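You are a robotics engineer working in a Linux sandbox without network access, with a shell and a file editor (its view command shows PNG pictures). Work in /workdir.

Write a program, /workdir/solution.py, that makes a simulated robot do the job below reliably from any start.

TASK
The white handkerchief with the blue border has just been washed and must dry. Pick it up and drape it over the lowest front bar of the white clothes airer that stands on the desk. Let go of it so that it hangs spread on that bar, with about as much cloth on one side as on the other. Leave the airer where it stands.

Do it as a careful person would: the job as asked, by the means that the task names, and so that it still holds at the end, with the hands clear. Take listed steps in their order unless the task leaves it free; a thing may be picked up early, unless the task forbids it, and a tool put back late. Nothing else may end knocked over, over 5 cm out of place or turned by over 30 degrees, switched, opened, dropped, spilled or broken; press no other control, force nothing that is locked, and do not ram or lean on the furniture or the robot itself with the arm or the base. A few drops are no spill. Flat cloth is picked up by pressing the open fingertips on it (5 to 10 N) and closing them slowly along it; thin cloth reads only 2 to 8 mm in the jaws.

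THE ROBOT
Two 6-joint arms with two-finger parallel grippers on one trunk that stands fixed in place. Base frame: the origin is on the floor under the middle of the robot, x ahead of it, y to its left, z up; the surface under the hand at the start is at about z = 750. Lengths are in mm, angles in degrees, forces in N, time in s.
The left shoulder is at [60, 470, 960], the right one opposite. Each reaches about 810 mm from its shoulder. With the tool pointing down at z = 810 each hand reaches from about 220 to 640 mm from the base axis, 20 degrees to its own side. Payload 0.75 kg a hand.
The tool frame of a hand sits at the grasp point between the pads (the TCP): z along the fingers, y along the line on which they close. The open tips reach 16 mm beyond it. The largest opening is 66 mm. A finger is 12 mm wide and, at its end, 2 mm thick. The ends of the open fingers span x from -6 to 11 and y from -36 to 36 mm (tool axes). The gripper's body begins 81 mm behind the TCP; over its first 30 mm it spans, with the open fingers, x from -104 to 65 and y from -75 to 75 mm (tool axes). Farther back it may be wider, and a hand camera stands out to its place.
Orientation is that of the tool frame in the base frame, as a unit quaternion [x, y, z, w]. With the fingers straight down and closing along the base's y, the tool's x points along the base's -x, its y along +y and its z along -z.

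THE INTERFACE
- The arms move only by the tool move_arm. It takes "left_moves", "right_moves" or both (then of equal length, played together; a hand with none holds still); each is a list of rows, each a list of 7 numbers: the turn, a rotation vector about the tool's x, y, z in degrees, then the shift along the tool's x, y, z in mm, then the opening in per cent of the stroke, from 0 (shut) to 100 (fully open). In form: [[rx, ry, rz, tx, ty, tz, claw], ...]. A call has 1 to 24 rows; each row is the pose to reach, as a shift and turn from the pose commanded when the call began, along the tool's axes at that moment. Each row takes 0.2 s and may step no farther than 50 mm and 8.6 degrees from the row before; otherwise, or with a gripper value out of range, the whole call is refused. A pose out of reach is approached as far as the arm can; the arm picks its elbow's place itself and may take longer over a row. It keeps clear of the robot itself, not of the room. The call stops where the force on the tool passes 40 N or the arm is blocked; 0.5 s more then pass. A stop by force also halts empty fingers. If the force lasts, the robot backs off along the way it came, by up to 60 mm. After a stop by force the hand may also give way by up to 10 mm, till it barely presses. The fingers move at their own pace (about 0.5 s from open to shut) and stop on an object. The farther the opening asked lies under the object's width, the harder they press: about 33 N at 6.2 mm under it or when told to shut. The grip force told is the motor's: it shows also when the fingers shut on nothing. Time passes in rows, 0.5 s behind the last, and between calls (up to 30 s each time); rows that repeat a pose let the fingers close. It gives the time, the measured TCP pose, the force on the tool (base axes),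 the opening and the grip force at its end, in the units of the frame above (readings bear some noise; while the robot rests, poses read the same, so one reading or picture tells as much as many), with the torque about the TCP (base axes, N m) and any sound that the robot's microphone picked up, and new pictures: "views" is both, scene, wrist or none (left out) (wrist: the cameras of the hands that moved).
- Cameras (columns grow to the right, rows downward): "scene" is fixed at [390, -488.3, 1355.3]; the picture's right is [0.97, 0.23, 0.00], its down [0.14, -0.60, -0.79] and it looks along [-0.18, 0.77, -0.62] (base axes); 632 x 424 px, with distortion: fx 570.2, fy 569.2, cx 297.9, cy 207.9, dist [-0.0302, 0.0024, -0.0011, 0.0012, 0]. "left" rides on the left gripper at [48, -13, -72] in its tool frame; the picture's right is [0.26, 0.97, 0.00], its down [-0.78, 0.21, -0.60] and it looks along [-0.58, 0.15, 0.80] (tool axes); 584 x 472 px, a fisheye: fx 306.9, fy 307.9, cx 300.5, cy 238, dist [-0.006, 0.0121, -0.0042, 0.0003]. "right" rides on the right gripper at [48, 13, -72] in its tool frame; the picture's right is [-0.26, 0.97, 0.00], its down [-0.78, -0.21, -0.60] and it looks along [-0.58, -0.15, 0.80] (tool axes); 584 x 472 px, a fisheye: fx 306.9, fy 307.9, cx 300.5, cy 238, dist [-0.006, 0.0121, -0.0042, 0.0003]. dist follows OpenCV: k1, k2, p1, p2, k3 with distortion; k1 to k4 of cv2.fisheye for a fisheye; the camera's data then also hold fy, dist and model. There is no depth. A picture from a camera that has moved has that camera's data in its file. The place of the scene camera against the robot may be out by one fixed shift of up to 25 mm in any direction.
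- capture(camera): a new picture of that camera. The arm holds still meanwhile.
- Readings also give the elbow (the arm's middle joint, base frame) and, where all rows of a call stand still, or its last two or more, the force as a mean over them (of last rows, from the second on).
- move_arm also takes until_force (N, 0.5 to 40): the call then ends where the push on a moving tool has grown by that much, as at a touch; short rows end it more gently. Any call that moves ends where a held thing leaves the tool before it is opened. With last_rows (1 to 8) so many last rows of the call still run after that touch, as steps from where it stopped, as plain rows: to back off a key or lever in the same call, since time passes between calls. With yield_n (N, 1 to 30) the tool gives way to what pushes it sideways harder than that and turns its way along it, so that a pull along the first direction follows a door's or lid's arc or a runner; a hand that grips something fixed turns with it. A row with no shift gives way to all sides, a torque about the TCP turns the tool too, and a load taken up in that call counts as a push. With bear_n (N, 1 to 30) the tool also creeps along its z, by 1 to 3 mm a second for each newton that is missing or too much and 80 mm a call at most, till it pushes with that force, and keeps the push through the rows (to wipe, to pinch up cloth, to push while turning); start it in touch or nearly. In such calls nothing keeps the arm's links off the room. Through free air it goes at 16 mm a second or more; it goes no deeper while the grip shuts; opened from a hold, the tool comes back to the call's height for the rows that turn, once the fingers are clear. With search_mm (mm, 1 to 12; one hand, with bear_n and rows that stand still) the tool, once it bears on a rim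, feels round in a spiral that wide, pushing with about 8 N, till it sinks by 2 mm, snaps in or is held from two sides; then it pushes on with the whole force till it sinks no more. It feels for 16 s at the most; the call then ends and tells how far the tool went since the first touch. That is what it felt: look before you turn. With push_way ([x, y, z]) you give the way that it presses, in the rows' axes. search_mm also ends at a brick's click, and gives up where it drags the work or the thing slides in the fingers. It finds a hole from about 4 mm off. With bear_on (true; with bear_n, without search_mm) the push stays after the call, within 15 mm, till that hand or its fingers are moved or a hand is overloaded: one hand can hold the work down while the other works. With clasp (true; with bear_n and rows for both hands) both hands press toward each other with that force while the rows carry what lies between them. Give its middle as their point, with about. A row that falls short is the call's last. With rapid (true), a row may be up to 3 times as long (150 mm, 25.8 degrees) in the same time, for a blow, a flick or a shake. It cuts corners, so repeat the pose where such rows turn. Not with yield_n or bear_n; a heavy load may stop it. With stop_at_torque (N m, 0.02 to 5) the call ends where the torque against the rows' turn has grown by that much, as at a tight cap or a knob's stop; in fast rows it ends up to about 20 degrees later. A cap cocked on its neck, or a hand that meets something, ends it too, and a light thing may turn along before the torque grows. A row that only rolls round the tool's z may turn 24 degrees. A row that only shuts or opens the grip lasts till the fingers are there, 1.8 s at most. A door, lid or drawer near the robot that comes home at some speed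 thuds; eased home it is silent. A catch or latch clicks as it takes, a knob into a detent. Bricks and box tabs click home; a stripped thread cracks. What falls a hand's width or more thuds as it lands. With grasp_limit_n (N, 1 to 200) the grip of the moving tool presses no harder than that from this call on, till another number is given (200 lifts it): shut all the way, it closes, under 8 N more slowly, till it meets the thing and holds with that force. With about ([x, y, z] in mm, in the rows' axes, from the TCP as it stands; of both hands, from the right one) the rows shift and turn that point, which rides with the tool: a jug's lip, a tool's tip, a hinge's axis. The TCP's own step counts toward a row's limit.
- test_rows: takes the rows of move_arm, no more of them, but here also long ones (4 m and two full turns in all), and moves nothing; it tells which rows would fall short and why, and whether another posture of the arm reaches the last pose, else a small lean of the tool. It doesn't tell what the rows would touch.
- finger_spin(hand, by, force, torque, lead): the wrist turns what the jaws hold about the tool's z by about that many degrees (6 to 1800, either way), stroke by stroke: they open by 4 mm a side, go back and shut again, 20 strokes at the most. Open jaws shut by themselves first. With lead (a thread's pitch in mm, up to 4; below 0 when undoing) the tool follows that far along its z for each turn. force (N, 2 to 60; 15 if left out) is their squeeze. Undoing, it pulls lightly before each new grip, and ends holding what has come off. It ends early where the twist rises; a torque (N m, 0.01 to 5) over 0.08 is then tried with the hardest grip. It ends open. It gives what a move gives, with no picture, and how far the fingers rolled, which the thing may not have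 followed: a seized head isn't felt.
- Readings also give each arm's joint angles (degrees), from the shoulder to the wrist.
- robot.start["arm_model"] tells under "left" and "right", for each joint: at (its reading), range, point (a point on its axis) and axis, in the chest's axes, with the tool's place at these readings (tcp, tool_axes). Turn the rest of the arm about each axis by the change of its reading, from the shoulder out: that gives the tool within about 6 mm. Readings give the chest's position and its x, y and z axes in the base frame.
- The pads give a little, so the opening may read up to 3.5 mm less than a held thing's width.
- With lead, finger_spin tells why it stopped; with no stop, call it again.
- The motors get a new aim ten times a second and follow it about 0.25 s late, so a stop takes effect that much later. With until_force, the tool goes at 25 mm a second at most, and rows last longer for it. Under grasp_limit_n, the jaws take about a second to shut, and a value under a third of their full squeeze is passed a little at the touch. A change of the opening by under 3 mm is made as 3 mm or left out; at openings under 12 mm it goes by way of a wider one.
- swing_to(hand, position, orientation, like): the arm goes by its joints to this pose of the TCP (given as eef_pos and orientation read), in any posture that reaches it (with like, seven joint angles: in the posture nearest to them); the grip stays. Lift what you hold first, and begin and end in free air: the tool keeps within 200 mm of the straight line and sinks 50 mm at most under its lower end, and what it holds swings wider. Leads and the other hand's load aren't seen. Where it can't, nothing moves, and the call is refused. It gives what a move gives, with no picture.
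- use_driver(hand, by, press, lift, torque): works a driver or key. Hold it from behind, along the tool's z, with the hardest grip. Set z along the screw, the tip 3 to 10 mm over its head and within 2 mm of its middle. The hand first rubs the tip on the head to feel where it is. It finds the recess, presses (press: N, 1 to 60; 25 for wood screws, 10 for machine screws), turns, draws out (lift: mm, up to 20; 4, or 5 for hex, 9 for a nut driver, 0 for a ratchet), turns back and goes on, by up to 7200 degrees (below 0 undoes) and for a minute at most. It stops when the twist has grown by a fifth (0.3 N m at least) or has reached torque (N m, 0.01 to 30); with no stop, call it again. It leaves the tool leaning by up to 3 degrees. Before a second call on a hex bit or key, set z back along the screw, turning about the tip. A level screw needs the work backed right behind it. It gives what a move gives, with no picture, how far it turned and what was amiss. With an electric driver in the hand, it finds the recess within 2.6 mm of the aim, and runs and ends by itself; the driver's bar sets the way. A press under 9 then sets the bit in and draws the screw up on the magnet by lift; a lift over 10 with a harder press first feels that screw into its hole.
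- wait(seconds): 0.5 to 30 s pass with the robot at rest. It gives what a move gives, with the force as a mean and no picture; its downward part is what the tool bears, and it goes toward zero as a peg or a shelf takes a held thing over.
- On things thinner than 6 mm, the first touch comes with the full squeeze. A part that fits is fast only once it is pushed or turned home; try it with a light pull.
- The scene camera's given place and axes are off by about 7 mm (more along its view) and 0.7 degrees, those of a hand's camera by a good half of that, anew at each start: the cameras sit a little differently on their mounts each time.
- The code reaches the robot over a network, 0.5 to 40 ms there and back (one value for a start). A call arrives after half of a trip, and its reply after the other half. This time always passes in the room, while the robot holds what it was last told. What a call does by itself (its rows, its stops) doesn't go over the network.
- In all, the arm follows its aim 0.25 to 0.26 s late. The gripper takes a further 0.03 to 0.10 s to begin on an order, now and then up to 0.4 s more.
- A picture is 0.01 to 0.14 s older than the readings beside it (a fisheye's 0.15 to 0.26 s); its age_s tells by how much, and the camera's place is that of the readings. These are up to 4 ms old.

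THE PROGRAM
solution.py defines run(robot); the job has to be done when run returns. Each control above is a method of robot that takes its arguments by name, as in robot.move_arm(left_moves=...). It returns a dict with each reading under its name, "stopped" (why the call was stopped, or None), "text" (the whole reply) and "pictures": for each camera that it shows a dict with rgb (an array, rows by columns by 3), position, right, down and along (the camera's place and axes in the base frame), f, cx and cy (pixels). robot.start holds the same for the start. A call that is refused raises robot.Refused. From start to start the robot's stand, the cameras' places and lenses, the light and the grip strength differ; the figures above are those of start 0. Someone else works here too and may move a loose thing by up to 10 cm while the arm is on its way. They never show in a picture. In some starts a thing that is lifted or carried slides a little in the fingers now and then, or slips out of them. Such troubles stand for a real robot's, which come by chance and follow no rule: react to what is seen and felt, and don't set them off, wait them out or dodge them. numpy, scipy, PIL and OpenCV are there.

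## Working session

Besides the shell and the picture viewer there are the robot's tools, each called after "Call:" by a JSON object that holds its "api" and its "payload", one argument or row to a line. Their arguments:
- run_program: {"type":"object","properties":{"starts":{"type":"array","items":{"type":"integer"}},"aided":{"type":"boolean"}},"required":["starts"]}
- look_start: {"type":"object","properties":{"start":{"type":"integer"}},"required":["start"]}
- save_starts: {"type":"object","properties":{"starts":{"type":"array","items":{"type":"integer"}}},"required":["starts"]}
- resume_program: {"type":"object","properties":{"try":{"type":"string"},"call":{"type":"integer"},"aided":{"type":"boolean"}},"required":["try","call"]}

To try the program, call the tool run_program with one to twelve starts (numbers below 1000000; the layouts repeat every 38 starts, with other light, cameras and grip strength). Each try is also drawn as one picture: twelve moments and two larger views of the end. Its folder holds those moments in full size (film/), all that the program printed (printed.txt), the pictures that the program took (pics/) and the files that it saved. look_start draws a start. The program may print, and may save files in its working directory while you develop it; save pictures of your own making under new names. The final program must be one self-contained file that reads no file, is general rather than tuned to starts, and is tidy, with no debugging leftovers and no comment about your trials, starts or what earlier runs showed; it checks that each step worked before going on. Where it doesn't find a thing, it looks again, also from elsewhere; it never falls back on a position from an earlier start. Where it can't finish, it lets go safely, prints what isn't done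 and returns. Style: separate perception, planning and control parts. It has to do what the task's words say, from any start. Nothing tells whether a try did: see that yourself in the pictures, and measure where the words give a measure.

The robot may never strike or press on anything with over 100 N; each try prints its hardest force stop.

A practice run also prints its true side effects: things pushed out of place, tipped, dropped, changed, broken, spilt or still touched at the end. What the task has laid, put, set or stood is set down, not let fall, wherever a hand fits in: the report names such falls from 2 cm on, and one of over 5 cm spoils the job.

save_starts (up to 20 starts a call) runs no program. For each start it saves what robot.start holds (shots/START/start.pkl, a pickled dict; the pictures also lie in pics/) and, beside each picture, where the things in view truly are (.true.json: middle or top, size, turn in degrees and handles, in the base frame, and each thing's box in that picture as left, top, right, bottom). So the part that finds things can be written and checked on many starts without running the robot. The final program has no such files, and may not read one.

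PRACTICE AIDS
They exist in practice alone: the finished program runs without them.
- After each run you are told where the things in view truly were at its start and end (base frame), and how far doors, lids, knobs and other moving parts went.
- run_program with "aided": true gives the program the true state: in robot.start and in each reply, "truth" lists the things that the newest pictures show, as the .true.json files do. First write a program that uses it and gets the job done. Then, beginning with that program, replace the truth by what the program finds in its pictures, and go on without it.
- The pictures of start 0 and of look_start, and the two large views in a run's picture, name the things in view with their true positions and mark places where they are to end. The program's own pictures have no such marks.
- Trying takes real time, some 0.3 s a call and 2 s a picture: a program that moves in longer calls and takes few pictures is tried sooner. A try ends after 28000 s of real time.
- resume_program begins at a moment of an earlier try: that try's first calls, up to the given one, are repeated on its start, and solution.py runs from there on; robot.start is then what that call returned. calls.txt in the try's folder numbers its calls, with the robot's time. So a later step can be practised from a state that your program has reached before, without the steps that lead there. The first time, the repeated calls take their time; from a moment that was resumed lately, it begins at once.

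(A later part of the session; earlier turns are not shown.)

Call:
{"api": "run_program", "payload": {
  "starts": [200,201,202,203,204,205,206,207,208,209,210,211]
}}

```text
start 200: the program ran to its end; ended at 71 s after 34 calls; force stops 0; side effects: none; picture: runs/033_start200/film.png
truly, at the start (base frame, mm): white handkerchief middle [242.0, -49.0, 750.0], its own corners [[92.0, 93.0, 721.0], [97.0, -207.0, 742.0], [401.0, -192.0, 751.0], [378.0, 118.0, 751.0]], 93% lying open; spray bottle middle [630.0, -485.0, 885.0], turned -70.0 degrees; clothes airer middle [595.0, -120.0, 1399.0], turned -90.0 degrees
truly, at the end (base frame, mm): white handkerchief middle [393.0, -10.0, 804.0], its own corners [[336.0, 154.0, 752.0], [314.0, -149.0, 753.0], [437.0, -168.0, 751.0], [439.0, 144.0, 754.0]], 39% lying open
truly, parts that move: lint roller drum turns from 0 (shut) to 360 (open) degrees: -0 at the start, -0 to -0 on the way, -0 at the end; blue peg arm turns from 0 (shut) to 22 (open) degrees: -0 at the start, -0 to -0 on the way, -0 at the end; red peg arm turns from 0 (shut) to 22 (open) degrees: -0 at the start, -0 to -0 on the way, -0 at the end; green peg arm turns from 0 (shut) to 22 (open) degrees: -0 at the start, -0 to -0 on the way, -0 at the end
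Done, the handkerchief hangs: 102% of its width lies on the bar, 50% of its length on the near side.

start 201: the program ran to its end; ended at 77 s after 34 calls; force stops 0; side effects: none; picture: runs/033_start201/film.png
truly, at the start (base frame, mm): white handkerchief middle [292.0, -49.0, 750.0], its own corners [[142.0, 93.0, 721.0], [147.0, -207.0, 742.0], [451.0, -192.0, 751.0], [428.0, 118.0, 751.0]], 93% lying open; spray bottle trigger middle [667.0, -451.0, 975.0], turned to -0.0 degrees (shut 0.0, open 20.0)
truly, at the end (base frame, mm): white handkerchief middle [448.0, -12.0, 804.0], its own corners [[397.0, 149.0, 752.0], [378.0, -155.0, 753.0], [499.0, -164.0, 751.0], [510.0, 140.0, 755.0]], 38% lying open
truly, parts that move: spray bottle trigger turns from 0 (shut) to 20 (open) degrees: -0 at the start, -0 to -0 on the way, -0 at the end; lint roller drum turns from 0 (shut) to 360 (open) degrees: -0 at the start, -0 to -0 on the way, -0 at the end; blue peg arm turns from 0 (shut) to 22 (open) degrees: -0 at the start, -0 to -0 on the way, -0 at the end; red peg arm turns from 0 (shut) to 22 (open) degrees: -0 at the start, -0 to -0 on the way, -0 at the end; green peg arm turns from 0 (shut) to 22 (open) degrees: -0 at the start, -0 to -0 on the way, -0 at the end
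Done, the handkerchief hangs: 101% of its width lies on the bar, 47% of its length on the near side.

start 202: the program ran to its end; ended at 73 s after 32 calls; force stops 0; side effects: none; picture: runs/033_start202/film.png
truly, at the start (base frame, mm): white handkerchief middle [292.0, 1.0, 750.0], its own corners [[142.0, 143.0, 721.0], [147.0, -157.0, 742.0], [451.0, -142.0, 751.0], [428.0, 168.0, 751.0]], 93% lying open; spray bottle trigger middle [667.0, -401.0, 975.0], turned to -0.0 degrees (shut 0.0, open 20.0)
truly, at the end (base frame, mm): white handkerchief middle [446.0, 2.0, 804.0], its own corners [[382.0, 163.0, 752.0], [371.0, -139.0, 752.0], [502.0, -153.0, 753.0], [501.0, 157.0, 753.0]], 41% lying open
truly, parts that move: spray bottle trigger turns from 0 (shut) to 20 (open) degrees: -0 at the start, -0 to -0 on the way, -0 at the end; lint roller drum turns from 0 (shut) to 360 (open) degrees: -0 at the start, -0 to -0 on the way, -0 at the end; blue peg arm turns from 0 (shut) to 22 (open) degrees: -0 at the start, -0 to -0 on the way, -0 at the end; red peg arm turns from 0 (shut) to 22 (open) degrees: -0 at the start, -0 to -0 on the way, -0 at the end; green peg arm turns from 0 (shut) to 22 (open) degrees: -0 at the start, -0 to -0 on the way, -0 at the end
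Done, the handkerchief hangs: 100% of its width lies on the bar, 49% of its length on the near side.

start 203: the program ran to its end; ended at 74 s after 33 calls; force stops 0; side effects: none; picture: runs/033_start203/film.png
truly, at the start (base frame, mm): white handkerchief middle [242.0, -49.0, 750.0], its own corners [[92.0, 93.0, 721.0], [97.0, -207.0, 742.0], [401.0, -192.0, 751.0], [378.0, 118.0, 751.0]], 93% lying open; blue check shirt middle [552.0, 367.0, 767.0], its own corners (two of the hem, then the upper outer ends) [[597.0, 188.0, 761.0], [742.0, 419.0, 753.0], [629.0, 493.0, 754.0], [448.0, 238.0, 751.0]], the middle of its top edge [658.0, 302.0, 751.0], 32% lying open; clothes airer middle [595.0, -120.0, 1399.0], turned -90.0 degrees
truly, at the end (base frame, mm): white handkerchief middle [398.0, -14.0, 805.0], its own corners [[347.0, 146.0, 752.0], [324.0, -159.0, 753.0], [453.0, -167.0, 751.0], [456.0, 143.0, 753.0]], 40% lying open
truly, parts that move: lint roller drum turns from 0 (shut) to 360 (open) degrees: -0 at the start, -0 to -0 on the way, -0 at the end; blue peg arm turns from 0 (shut) to 22 (open) degrees: -0 at the start, -0 to -0 on the way, -0 at the end; red peg arm turns from 0 (shut) to 22 (open) degrees: -0 at the start, -0 to -0 on the way, -0 at the end; green peg arm turns from 0 (shut) to 22 (open) degrees: -0 at the start, -0 to -0 on the way, -0 at the end
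Done, the handkerchief hangs: 101% of its width lies on the bar, 48% of its length on the near side.

start 204: the program ran to its end; ended at 77 s after 33 calls; force stops 0; side effects: none; picture: runs/033_start204/film.png
truly, at the start (base frame, mm): white handkerchief middle [292.0, -49.0, 750.0], its own corners [[142.0, 93.0, 721.0], [147.0, -207.0, 742.0], [451.0, -192.0, 751.0], [428.0, 118.0, 751.0]], 93% lying open
truly, at the end (base frame, mm): white handkerchief middle [446.0, -13.0, 805.0], its own corners [[377.0, 136.0, 753.0], [390.0, -165.0, 753.0], [505.0, -150.0, 751.0], [493.0, 151.0, 755.0]], 36% lying open
truly, parts that move: lint roller drum turns from 0 (shut) to 360 (open) degrees: -0 at the start, -0 to -0 on the way, -0 at the end; blue peg arm turns from 0 (shut) to 22 (open) degrees: -0 at the start, -0 to -0 on the way, -0 at the end; red peg arm turns from 0 (shut) to 22 (open) degrees: -0 at the start, -0 to -0 on the way, -0 at the end; green peg arm turns from 0 (shut) to 22 (open) degrees: -0 at the start, -0 to -0 on the way, -0 at the end
Done, the handkerchief hangs: 101% of its width lies on the bar, 48% of its length on the near side.

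start 205: the program ran to its end; ended at 71 s after 34 calls; force stops 0; side effects: none; picture: runs/033_start205/film.png
truly, at the start (base frame, mm): white handkerchief middle [292.0, 1.0, 750.0], its own corners [[142.0, 143.0, 721.0], [147.0, -157.0, 742.0], [451.0, -142.0, 751.0], [428.0, 168.0, 751.0]], 93% lying open
truly, at the end (base frame, mm): white handkerchief middle [443.0, 4.0, 804.0], its own corners [[385.0, 165.0, 752.0], [370.0, -137.0, 752.0], [488.0, -137.0, 751.0], [491.0, 156.0, 754.0]], 36% lying open
truly, parts that move: lint roller drum turns from 0 (shut) to 360 (open) degrees: -0 at the start, -0 to -0 on the way, -0 at the end; blue peg arm turns from 0 (shut) to 22 (open) degrees: -0 at the start, -0 to -0 on the way, -0 at the end; red peg arm turns from 0 (shut) to 22 (open) degrees: -0 at the start, -0 to -0 on the way, -0 at the end; green peg arm turns from 0 (shut) to 22 (open) degrees: -0 at the start, -0 to -0 on the way, -0 at the end
Done, the handkerchief hangs: 100% of its width lies on the bar, 48% of its length on the near side.

start 206: the program ran to its end; ended at 68 s after 32 calls; force stops 0; side effects: none; picture: runs/033_start206/film.png
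truly, at the start (base frame, mm): white handkerchief middle [242.0, -49.0, 750.0], its own corners [[92.0, 93.0, 721.0], [97.0, -207.0, 742.0], [401.0, -192.0, 751.0], [378.0, 118.0, 751.0]], 93% lying open; blue check shirt middle [552.0, 367.0, 767.0], its own corners (two of the hem, then the upper outer ends) [[597.0, 188.0, 761.0], [742.0, 419.0, 753.0], [629.0, 493.0, 754.0], [448.0, 238.0, 751.0]], the middle of its top edge [658.0, 302.0, 751.0], 32% lying open; clothes airer middle [595.0, -120.0, 1399.0], turned -90.0 degrees; spray bottle trigger middle [617.0, -451.0, 975.0], turned to -0.0 degrees (shut 0.0, open 20.0)
truly, at the end (base frame, mm): white handkerchief middle [394.0, -10.0, 804.0], its own corners [[333.0, 149.0, 752.0], [322.0, -154.0, 752.0], [449.0, -158.0, 751.0], [443.0, 149.0, 753.0]], 38% lying open
truly, parts that move: spray bottle trigger turns from 0 (shut) to 20 (open) degrees: -0 at the start, -0 to -0 on the way, -0 at the end; lint roller drum turns from 0 (shut) to 360 (open) degrees: -0 at the start, -0 to -0 on the way, -0 at the end; blue peg arm turns from 0 (shut) to 22 (open) degrees: -0 at the start, -0 to -0 on the way, -0 at the end; red peg arm turns from 0 (shut) to 22 (open) degrees: -0 at the start, -0 to -0 on the way, -0 at the end; green peg arm turns from 0 (shut) to 22 (open) degrees: -0 at the start, -0 to -0 on the way, -0 at the end
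Done, the handkerchief hangs: 102% of its width lies on the bar, 48% of its length on the near side.

start 207: the program ran to its end; ended at 70 s after 33 calls; force stops 0; side effects: none; picture: runs/033_start207/film.png
truly, at the start (base frame, mm): white handkerchief middle [292.0, -49.0, 750.0], its own corners [[142.0, 93.0, 721.0], [147.0, -207.0, 742.0], [451.0, -192.0, 751.0], [428.0, 118.0, 751.0]], 93% lying open; blue check shirt middle [602.0, 367.0, 767.0], its own corners (two of the hem, then the upper outer ends) [[647.0, 188.0, 761.0], [792.0, 419.0, 753.0], [679.0, 493.0, 754.0], [498.0, 238.0, 751.0]], the middle of its top edge [708.0, 302.0, 751.0], 32% lying open
truly, at the end (base frame, mm): white handkerchief middle [446.0, -16.0, 804.0], its own corners [[377.0, 141.0, 752.0], [376.0, -161.0, 752.0], [491.0, -169.0, 751.0], [500.0, 139.0, 760.0]], 39% lying open
truly, parts that move: spray bottle trigger turns from 0 (shut) to 20 (open) degrees: -0 at the start, -0 to -0 on the way, -0 at the end; lint roller drum turns from 0 (shut) to 360 (open) degrees: -0 at the start, -0 to -0 on the way, -0 at the end; blue peg arm turns from 0 (shut) to 22 (open) degrees: -0 at the start, -0 to -0 on the way, -0 at the end; red peg arm turns from 0 (shut) to 22 (open) degrees: -0 at the start, -0 to -0 on the way, -0 at the end; green peg arm turns from 0 (shut) to 22 (open) degrees: -0 at the start, -0 to -0 on the way, -0 at the end
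Done, the handkerchief hangs: 101% of its width lies on the bar, 49% of its length on the near side.

start 208: the program ran to its end; ended at 71 s after 33 calls; force stops 0; side effects: none; picture: runs/033_start208/film.png
truly, at the start (base frame, mm): white handkerchief middle [292.0, 1.0, 750.0], its own corners [[142.0, 143.0, 721.0], [147.0, -157.0, 742.0], [451.0, -142.0, 751.0], [428.0, 168.0, 751.0]], 93% lying open
truly, at the end (base frame, mm): white handkerchief middle [443.0, 1.0, 804.0], its own corners [[381.0, 162.0, 752.0], [369.0, -140.0, 752.0], [485.0, -150.0, 751.0], [495.0, 156.0, 754.0]], 38% lying open
truly, parts that move: spray bottle trigger turns from 0 (shut) to 20 (open) degrees: -0 at the start, -0 to -0 on the way, -0 at the end; lint roller drum turns from 0 (shut) to 360 (open) degrees: -0 at the start, -0 to -0 on the way, -0 at the end; blue peg arm turns from 0 (shut) to 22 (open) degrees: -0 at the start, -0 to -0 on the way, -0 at the end; red peg arm turns from 0 (shut) to 22 (open) degrees: -0 at the start, -0 to -0 on the way, -0 at the end; green peg arm turns from 0 (shut) to 22 (open) degrees: -0 at the start, -0 to -0 on the way, -0 at the end
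Done, the handkerchief hangs: 101% of its width lies on the bar, 50% of its length on the near side.

start 209: the program ran to its end; ended at 72 s after 32 calls; force stops 0; side effects: none; picture: runs/033_start209/film.png
truly, at the start (base frame, mm): white handkerchief middle [242.0, -49.0, 750.0], its own corners [[92.0, 93.0, 721.0], [97.0, -207.0, 742.0], [401.0, -192.0, 751.0], [378.0, 118.0, 751.0]], 93% lying open; blue check shirt middle [552.0, 367.0, 767.0], its own corners (two of the hem, then the upper outer ends) [[597.0, 188.0, 761.0], [742.0, 419.0, 753.0], [629.0, 493.0, 754.0], [448.0, 238.0, 751.0]], the middle of its top edge [658.0, 302.0, 751.0], 32% lying open; spray bottle middle [630.0, -485.0, 885.0], turned -70.0 degrees; clothes airer middle [595.0, -120.0, 1399.0], turned -90.0 degrees
truly, at the end (base frame, mm): white handkerchief middle [397.0, -13.0, 804.0], its own corners [[341.0, 145.0, 752.0], [328.0, -157.0, 752.0], [451.0, -164.0, 751.0], [444.0, 147.0, 754.0]], 38% lying open
truly, parts that move: lint roller drum turns from 0 (shut) to 360 (open) degrees: -0 at the start, -0 to -0 on the way, -0 at the end; blue peg arm turns from 0 (shut) to 22 (open) degrees: -0 at the start, -0 to -0 on the way, -0 at the end; red peg arm turns from 0 (shut) to 22 (open) degrees: -0 at the start, -0 to -0 on the way, -0 at the end; green peg arm turns from 0 (shut) to 22 (open) degrees: -0 at the start, -0 to -0 on the way, -0 at the end
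Done, the handkerchief hangs: 101% of its width lies on the bar, 48% of its length on the near side.

start 210: the program ran to its end; ended at 68 s after 31 calls; force stops 0; side effects: none; picture: runs/033_start210/film.png
truly, at the start (base frame, mm): white handkerchief middle [292.0, -49.0, 750.0], its own corners [[142.0, 93.0, 721.0], [147.0, -207.0, 742.0], [451.0, -192.0, 751.0], [428.0, 118.0, 751.0]], 93% lying open; blue check shirt middle [601.0, 367.0, 767.0], its own corners (two of the hem, then the upper outer ends) [[647.0, 188.0, 761.0], [792.0, 419.0, 753.0], [679.0, 493.0, 754.0], [498.0, 239.0, 751.0]], the middle of its top edge [708.0, 302.0, 751.0], 32% lying open; spray bottle middle [680.0, -485.0, 885.0], turned -70.0 degrees; iron heat dial middle [515.0, -610.0, 834.0], turned to 0.0 degrees (shut 0.0, open 270.0); clothes airer middle [645.0, -120.0, 1399.0], turned -90.0 degrees
truly, at the end (base frame, mm): white handkerchief middle [442.0, -18.0, 805.0], its own corners [[375.0, 139.0, 753.0], [364.0, -161.0, 753.0], [497.0, -168.0, 751.0], [478.0, 138.0, 753.0]], 38% lying open
truly, parts that move: iron heat dial turns from 0 (shut) to 270 (open) degrees: 0 at the start, 0 to 0 on the way, 0 at the end; lint roller drum turns from 0 (shut) to 360 (open) degrees: -0 at the start, -0 to -0 on the way, -0 at the end; blue peg arm turns from 0 (shut) to 22 (open) degrees: -0 at the start, -0 to -0 on the way, -0 at the end; red peg arm turns from 0 (shut) to 22 (open) degrees: -0 at the start, -0 to -0 on the way, -0 at the end; green peg arm turns from 0 (shut) to 22 (open) degrees: -0 at the start, -0 to -0 on the way, -0 at the end
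Done, the handkerchief hangs: 99% of its width lies on the bar, 51% of its length on the near side.

start 211: the program ran to its end; ended at 74 s after 33 calls; force stops 0; side effects: none; picture: runs/033_start211/film.png
truly, at the start (base frame, mm): white handkerchief middle [292.0, 1.0, 750.0], its own corners [[142.0, 143.0, 721.0], [147.0, -157.0, 742.0], [451.0, -142.0, 751.0], [428.0, 168.0, 751.0]], 93% lying open
truly, at the end (base frame, mm): white handkerchief middle [443.0, 11.0, 804.0], its own corners [[383.0, 170.0, 752.0], [374.0, -132.0, 752.0], [494.0, -139.0, 751.0], [492.0, 167.0, 755.0]], 37% lying open
truly, parts that move: lint roller drum turns from 0 (shut) to 360 (open) degrees: -0 at the start, -0 to -0 on the way, -0 at the end; blue peg arm turns from 0 (shut) to 22 (open) degrees: -0 at the start, -0 to -0 on the way, -0 at the end; red peg arm turns from 0 (shut) to 22 (open) degrees: -0 at the start, -0 to -0 on the way, -0 at the end; green peg arm turns from 0 (shut) to 22 (open) degrees: -0 at the start, -0 to -0 on the way, -0 at the end
Done, the handkerchief hangs: 100% of its width lies on the bar, 49% of its length on the near side.
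```

```bash
cd /workdir && cat final.sh && ./final.sh && wc -l solution.py && grep -nE "debug|note\(|keep\(|record\(|open\(" solution.py; ls runs | tail -5
```

```text
#!/bin/sh
cd /workdir
cat parts/[a-g]_*.py | grep -vE '^\s*(debug|note|keep|record)\(' | python3 -c "import sys; open('solution.py','w').write(sys.stdin.read().rstrip() + '\n')"
python3 -c "import ast;ast.parse(open('solution.py').read())"
awk 'length > 120 {print FILENAME": "FNR": "length}' solution.py
1043 solution.py
033_start207
033_start208
033_start209
033_start210
033_start211
```

```bash
cd /workdir && sed -n 1,420p solution.py
```

```text
"""Drape the handkerchief over the lowest front bar of the clothes airer.

Both hands pinch the cloth's far corners, draw it over the bar until half of it
has passed, let go and come back the same way. The hand cameras find the cloth
and the bars; the bars also show how far the joint readings are off.

Lengths are in mm, angles in degrees unless said otherwise, poses are 4 x 4
matrices in the base frame.
"""
import re
from dataclasses import dataclass, replace

import cv2
import numpy as np
from scipy import ndimage
from scipy.optimize import least_squares
from scipy.spatial.transform import Rotation

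HANDS = ("left", "right")
SIDE = {"left": 1.0, "right": -1.0}
UP = np.array([0.0, 0.0, 1.0])
DESK_Z = 750.0


class Setback(Exception):
    """A step did not work, but the job can be tried again."""


class Failure(Exception):
    """The job cannot be finished."""


# ------------------------------------------------------------------ geometry

def unit(v):
    return v / np.linalg.norm(v, axis=-1, keepdims=True)


def make_pose(rotation, position):
    pose = np.eye(4)
    pose[:3, :3] = rotation
    pose[:3, 3] = position
    return pose


def pose_change(start, end):
    """Turn (rotation vector, radians) and shift from start to end, in base axes."""
    turn = Rotation.from_matrix(end[:3, :3] @ start[:3, :3].T).as_rotvec()
    return np.r_[turn, end[:3, 3] - start[:3, 3]]


def changed(pose, change):
    turn = Rotation.from_rotvec(change[:3]).as_matrix()
    return make_pose(turn @ pose[:3, :3], pose[:3, 3] + change[3:])


def shifted(pose, shift):
    return make_pose(pose[:3, :3], pose[:3, 3] + shift)


def heading_axes(heading):
    """Level unit vectors ahead and to the left for a heading in radians."""
    c, s = np.cos(heading), np.sin(heading)
    return np.array([c, s, 0.0]), np.array([-s, c, 0.0])


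class Chain:
    """One arm's kinematics. Joint angles are in radians."""

    def __init__(self, start, hand):
        model = start["arm_model"][hand]
        self.joints = [i for i, axis in enumerate(model["axis"]) if any(axis)]
        self.axes = unit(np.array(model["axis"], float)[self.joints])
        self.points = np.array(model["point"], float)[self.joints]
        self.home = self.angles(model["at"])
        self.chest = make_pose(np.transpose(start["chest axes"]), start["chest position"])
        tool = Rotation.from_matrix(np.transpose(model["tool_axes"])).as_matrix()
        self.tool = make_pose(tool, model["tcp"])

    def angles(self, reading):
        return np.radians(np.array(reading, float)[self.joints])

    def forward(self, angles):
        """Tool poses for rows of joint angles."""
        turns = np.atleast_2d(angles) - self.home
        poses = self.chest
        for axis, point, turn in zip(self.axes, self.points, turns.T):
            step = np.tile(np.eye(4), (len(turns), 1, 1))
            step[:, :3, :3] = Rotation.from_rotvec(np.outer(turn, axis)).as_matrix()
            step[:, :3, 3] = point - step[:, :3, :3] @ point
            poses = poses @ step
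        return poses @ self.tool

    def inverse(self, pose, angles):
        """Joint angles near the given ones that bring the tool as close to pose as it gets."""
        scale = np.array([200.0] * 3 + [1.0] * 3)
        nudges = 1e-4 * np.vstack([np.zeros(6), np.eye(6)])
        for _ in range(15):
            here, *nudged = self.forward(angles + nudges)
            error = scale * pose_change(here, pose)
            if np.linalg.norm(error) < 1.0:
                break
            slope = np.transpose([scale * pose_change(here, p) for p in nudged]) / 1e-4
            step = np.linalg.solve(slope.T @ slope + 100.0 * np.eye(6), slope.T @ error)
            angles = angles + step / max(1.0, np.abs(step).max() / 0.3)
        return angles

    def correction(self, angles, offsets):
        """Transforms that carry poses as read to where they are if the joints are off by offsets."""
        return self.forward(angles + offsets) @ np.linalg.inv(self.forward(angles))


# ---------------------------------------------------------------- perception

class View:
    """A hand camera's picture, with the camera's pose and the joint angles as read."""

    def __init__(self, hand, picture, angles):
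        self.hand, self.angles, self.lens = hand, angles, picture
        self.rgb = np.ascontiguousarray(picture["rgb"], np.uint8)
        axes = np.transpose([picture["right"], picture["down"], picture["along"]])
        self.pose = make_pose(axes, picture["position"])
        light = cv2.GaussianBlur(self.rgb.max(axis=2), (0, 0), 1.2)
        self.lit = ndimage.binary_erosion(light > 0.42 * np.percentile(light, 85)).astype(np.uint8)

    def sample(self, image, rays):
        """Values of an image of this view along a grid of rays in the camera's axes."""
        radius = np.hypot(rays[..., 0], rays[..., 1]) + 1e-9
        angle = np.arctan2(radius, rays[..., 2])
        bend = 1.0 + sum(k * angle ** (2 * i + 2) for i, k in enumerate(self.lens["dist"]))
        scale = np.where(angle < 1.5, angle * bend, 10.0) / radius
        columns = self.lens["cx"] + self.lens["f"] * scale * rays[..., 0]
        rows = self.lens["cy"] + self.lens["fy"] * scale * rays[..., 1]
        return cv2.remap(image, columns.astype(np.float32), rows.astype(np.float32), cv2.INTER_LINEAR)


@dataclass
class Streak:
    """A straight white line across a view; rays and ends are in the camera's axes."""
    view: View
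    rays: np.ndarray
    ends: np.ndarray
    strength: float


# Views are resampled by a ray's rise (its angle above level, seen from the side) and sweep (its slope to the left).
RISE_STEP = np.radians(0.2)
SWEEP_STEP = 0.01


def ridge_map(whiteness, lit):
    """How much each cell outshines those above and below it, and at which half-width."""
    best, widths = np.zeros_like(whiteness), np.zeros_like(whiteness)
    for half in (1, 2, 3, 5, 8):
        flank = max(1, half // 3)
        gap = half + flank + 2
        core = cv2.blur(whiteness, (1, 2 * half + 1))
        beside = cv2.blur(whiteness, (1, 2 * flank + 1))
        above, below = core - np.roll(beside, gap, 0), core - np.roll(beside, -gap, 0)
        weaker = np.minimum(above, below)
        ridge = np.where(weaker > 0.05, 0.5 * weaker + 0.25 * (above + below), 0.0)
        ridge *= cv2.erode(lit, np.ones((2 * (gap + flank) + 1, 1), np.uint8))
        widths[ridge > best] = half
        best = np.maximum(best, ridge)
    return best, widths


def strongest_line(rise, sweep, weight):
    """Hough vote: which ridge points lie on the best-supported straight line."""
    most, members = 0.0, np.zeros(len(rise), bool)
    for slant in np.arange(-0.3, 0.3, 0.003):
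        cells = np.round((rise - np.arcsin(slant * sweep) + np.pi) / RISE_STEP).astype(int)
        votes = np.convolve(np.bincount(cells, weight), [0.5, 1, 1, 1, 0.5], "same")
        if votes.max() > most:
            most, members = votes.max(), np.abs(cells - votes.argmax()) <= 2
    return members


def crest_points(view):
    """Points on white ridges that run from left to right: their rise, sweep, ray, half-width and weight."""
    rise, sweep = np.meshgrid(np.arange(-1.4, 1.05, RISE_STEP), np.arange(-1.5, 1.5, SWEEP_STEP), indexing="ij")
    rays = unit(np.stack([np.cos(rise), sweep, np.sin(rise)], axis=-1)) @ view.pose[:3, :3]
    colour = view.sample(cv2.GaussianBlur(view.rgb.astype(np.float32), (0, 0), 0.6), rays)
    ridge, widths = ridge_map(np.log(colour.min(axis=2) + 10.0), view.sample(view.lit, rays))
    grey = np.ptp(colour, axis=2) < 0.25 * colour.max(axis=2)
    crest = grey & (ridge > 0.1) & (ridge >= cv2.dilate(ridge, np.ones((9, 1), np.uint8)))
    crest &= cv2.blur(cv2.dilate(crest.astype(np.float32), np.ones((5, 1), np.uint8)), (7, 1)) > 0.8
    return rise[crest], sweep[crest], rays[crest], widths[crest], np.minimum(ridge[crest] / 0.3, 1.0)


def find_streaks(view):
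    """The white lines that run roughly from left to right in front of the robot."""
    rise, sweep, rays, widths, weight = crest_points(view)
    streaks, free = [], np.ones(len(rays), bool)
    while free.sum() > 20 and len(streaks) < 10:
        voters = free.copy()
        voters[free] = strongest_line(rise[free], sweep[free], weight[free])
        if voters.sum() < 20:
            break
        members = voters
        for _ in range(3):
            middle, along, normal = np.linalg.svd(rays[members] * weight[members, None], full_matrices=False)[2]
            miss = np.abs(rays @ normal) * np.hypot(1.0, sweep) / RISE_STEP
            close = free & (miss < 1.5 + 0.15 * widths)
            members = close if close.sum() >= 3 else members
        free &= ~voters & (miss > 4.0 + np.median(widths[members]))
        middle *= np.sign(middle[2])
        spread = np.std(rays[members] @ along)
        ends = unit(np.array([middle - spread * along, middle + spread * along]))
        streaks.append(Streak(view, rays[members], ends, weight[members].sum() * SWEEP_STEP))
    return streaks


@dataclass
class Sights:
    """Streaks as seen along the bars: camera places (ahead, up), each line's rise and slant in radians."""
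    places: np.ndarray
    rise: np.ndarray
    slant: np.ndarray

    def misses(self, bars):
        """How far each streak passes by each bar, in tolerances; nearer bars get a wider angle."""
        reach = bars[:, None] - self.places
        miss = np.abs(np.arctan2(reach[..., 1], reach[..., 0]) - self.rise) + 0.5 * np.abs(self.slant)
        return miss / (np.radians(0.6) + 4.0 / np.linalg.norm(reach, axis=2))

    def crossings(self):
        """Where pairs of streaks meet, as far as a bar could be there."""
        a, b = np.nonzero(self.rise[:, None] - self.rise > 0.1)
        gap = self.places[b] - self.places[a]
        distance = gap[:, 1] * np.cos(self.rise[b]) - gap[:, 0] * np.sin(self.rise[b])
        distance /= np.sin(self.rise[a] - self.rise[b])
        points = self.places[a] + distance[:, None] * np.c_[np.cos(self.rise[a]), np.sin(self.rise[a])]
        return points[(distance > 80.0) & (distance < 900.0) & (points[:, 1] > DESK_Z + 50.0)]


def match_streaks(misses, view_numbers):
    """For each streak the bar that it shows, or -1. A view shows a bar once at most."""
    bar_of = np.full(len(view_numbers), -1)
    for bar, miss in enumerate(misses):
        for number in np.unique(view_numbers):
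            open_misses = np.where((view_numbers == number) & (bar_of < 0), miss, np.inf)
            if open_misses.min() < 1.0:
                bar_of[open_misses.argmin()] = bar
    return bar_of


def vote_bars(sights, strengths, view_numbers):
    """The bars that more than half of the views agree on, and their total support."""
    candidates = sights.crossings()
    support = strengths * np.clip(1.0 - sights.misses(candidates) ** 2, 0.0, None)
    first_of_view = np.unique(view_numbers, return_index=True)[1]
    bars, total = [], 0.0
    while len(candidates) and len(bars) < 6:
        by_view = np.maximum.reduceat(support, first_of_view, axis=1)
        score = by_view.sum(axis=1) * ((by_view > 0).mean(axis=1) > 0.5)
        best = score.argmax()
        if score[best] < 1.8:
            break
        bars.append(candidates[best])
        total += score[best]
        support[:, support[best] > 0] = 0.0
    return np.reshape(bars, (-1, 2)), total


class Survey:
    """Fits the airer's level, parallel bars and the errors of both arms' readings to the streaks seen.

    An arm's errors are its six joint offsets and the turn and shift of its camera on the mount.
    """

    SPREAD = np.r_[np.radians([1.0, 1.0, 1.0, 3.0, 3.0, 3.0, 0.3, 0.3, 0.3]), 2.0, 2.0, 2.0]
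    HEADING_SPREAD = np.radians(10.0)
    NOISE = np.radians(0.15)

    def __init__(self, chains):
        self.chains = chains
        self.views, self.streaks = [], []
        self.view_numbers = np.zeros(0, int)
        self.errors = {hand: np.zeros(12) for hand in HANDS}
        self.heading = 0.0
        self.bars = np.zeros((0, 2))
        self.bar_of = np.zeros(0, int)

    def offsets(self, hand):
        return self.errors[hand][:6]

    def camera(self, view):
        """Where the camera of a view truly was."""
        return self._cameras([view], self.errors)[0]

    def streaks_of(self, bar):
        return [streak for streak, number in zip(self.streaks, self.bar_of) if number == bar]

    def add(self, views):
        for view in views:
            found = find_streaks(view)
            self.view_numbers = np.r_[self.view_numbers, np.full(len(found), len(self.views))]
            self.streaks += found
            self.views.append(view)

    def solve(self):
        """Fit from scratch. The streaks' slant gives the hands' roll and yaw; their pitch is searched for."""
        self.bars, self.bar_of = np.zeros((0, 2)), np.full(len(self.streaks), -1)
        if len(self.streaks) < 10:
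            return
        self._adjust(10.0)
        self._adjust(3.0)
        sights = self._sights(self.errors, self.heading)
        from_left = np.array([streak.view.hand == "left" for streak in self.streaks])
        pitches = np.radians(np.arange(-6.4, 6.5, 0.8))
        trials = [replace(sights, rise=sights.rise + np.where(from_left, left, right))
                  for left in pitches for right in pitches]
        trials.sort(key=lambda trial: self._vote(trial)[1], reverse=True)
        rough, fits = (self.errors, self.heading), []
        for trial in trials[:8]:
            self.errors, self.heading = rough
            self._fit_bars(trial)
            fits.append((self.errors, self.heading))
        self.errors, self.heading = max(fits, key=lambda fit: self._vote(self._sights(*fit))[1])
        self._fit_bars(self._sights(self.errors, self.heading))

    def refine(self):
        for looseness in (2.0, 1.0):
            misses = self._sights(self.errors, self.heading).misses(self.bars)
            self.bar_of = match_streaks(misses, self.view_numbers)
            self._adjust(looseness)

    def _vote(self, sights):
        return vote_bars(sights, np.array([streak.strength for streak in self.streaks]), self.view_numbers)

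    def _fit_bars(self, sights):
        self.bars = self._vote(sights)[0]
        self.bar_of = match_streaks(sights.misses(self.bars), self.view_numbers)
        self._adjust(10.0)
        self.refine()

    def _cameras(self, views, errors):
        poses = np.array([view.pose for view in views])
        for hand in HANDS:
            own = [i for i, view in enumerate(views) if view.hand == hand]
            if own:
                error = errors[hand]
                angles = np.array([views[i].angles for i in own])
                mount = make_pose(Rotation.from_rotvec(error[6:9]).as_matrix(), error[9:])
                poses[own] = self.chains[hand].correction(angles, error[:6]) @ poses[own] @ mount
        return poses

    def _sights(self, errors, heading):
        cameras = self._cameras(self.views, errors)[self.view_numbers]
        plane = np.transpose([heading_axes(heading)[0], UP])
        ends = np.einsum("nij,nkj->nki", cameras[:, :3, :3], [streak.ends for streak in self.streaks]) @ plane
        rise = np.arctan2(ends[..., 1], ends[..., 0])
        return Sights(cameras[:, :3, 3] @ plane, rise.mean(axis=1), 0.5 * (rise[:, 1] - rise[:, 0]))

    def _adjust(self, looseness):
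        """Least squares over errors, heading and bars; misses beyond looseness count for less."""
        known = self.bar_of >= 0
        weight = np.sqrt([min(streak.strength, 1.0) for streak in self.streaks]) / self.NOISE
        scale = np.r_[self.SPREAD, self.SPREAD, self.HEADING_SPREAD, np.full(self.bars.size, 10.0)]

        def unpack(x):
            x = x * scale
            return {"left": x[:12], "right": x[12:24]}, x[24], x[25:].reshape(-1, 2)

        def residuals(x):
            errors, heading, bars = unpack(x)
            sights = self._sights(errors, heading)
            reach = bars[self.bar_of[known]] - sights.places[known]
            passing = np.arctan2(reach[:, 1], reach[:, 0]) - sights.rise[known]
            miss = np.r_[sights.slant * weight, passing * weight[known]]
            return np.r_[miss / (1.0 + (miss / (1.5 * looseness)) ** 2) ** 0.4, x[:25]]

        x = np.r_[self.errors["left"], self.errors["right"], self.heading, self.bars.ravel()] / scale
        self.errors, self.heading, self.bars = unpack(least_squares(residuals, x, max_nfev=20, ftol=1e-4).x)


@dataclass
class Airer:
    """The lowest front bar: its middle, the heading across it, and half its length."""
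    middle: np.ndarray
    heading: float
    half_length: float
    other_bars: np.ndarray

    def point(self, ahead, left, up):
        forward, leftward = heading_axes(self.heading)
        return self.middle + ahead * forward + left * leftward + up * UP

    def local(self, point):
        """A point as (ahead, left, up) from the bar's middle."""
        return (point - self.middle) @ np.transpose([*heading_axes(self.heading), UP])


def longest_run(flags):
    """The indices of the longest stretch of true flags; short gaps are bridged."""
    stretches, count = ndimage.label(ndimage.binary_closing(flags, np.ones(3)))
    return np.flatnonzero(stretches == (np.bincount(stretches)[1:].argmax() + 1 if count else -1))


def find_airer(survey, views):
    """The airer, or None unless its lowest front bar is well established and shows in all these views."""
    if len(survey.bars) < 3:
        return None
    lowest = np.flatnonzero(survey.bars[:, 1] < survey.bars[:, 1].min() + 60.0)
    bar = lowest[survey.bars[lowest, 0].argmin()]
    streaks = survey.streaks_of(bar)
    if survey.bars[bar, 0] > survey.bars[:, 0].min() + 30.0 or len(streaks) < 6:
        return None
    if not set(views) <= {streak.view for streak in streaks}:
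        return None

    forward, leftward = heading_axes(survey.heading)
    centre = survey.bars[bar, 0] * forward + survey.bars[bar, 1] * UP
    edges = np.arange(-800.0, 801.0, 10.0)
    sightings = np.zeros(len(edges) - 1)
    for streak in streaks:
        camera = survey.camera(streak.view)
        rays = streak.rays @ camera[:3, :3].T
        distance = np.linalg.norm(np.cross(centre - camera[:3, 3], leftward))
```

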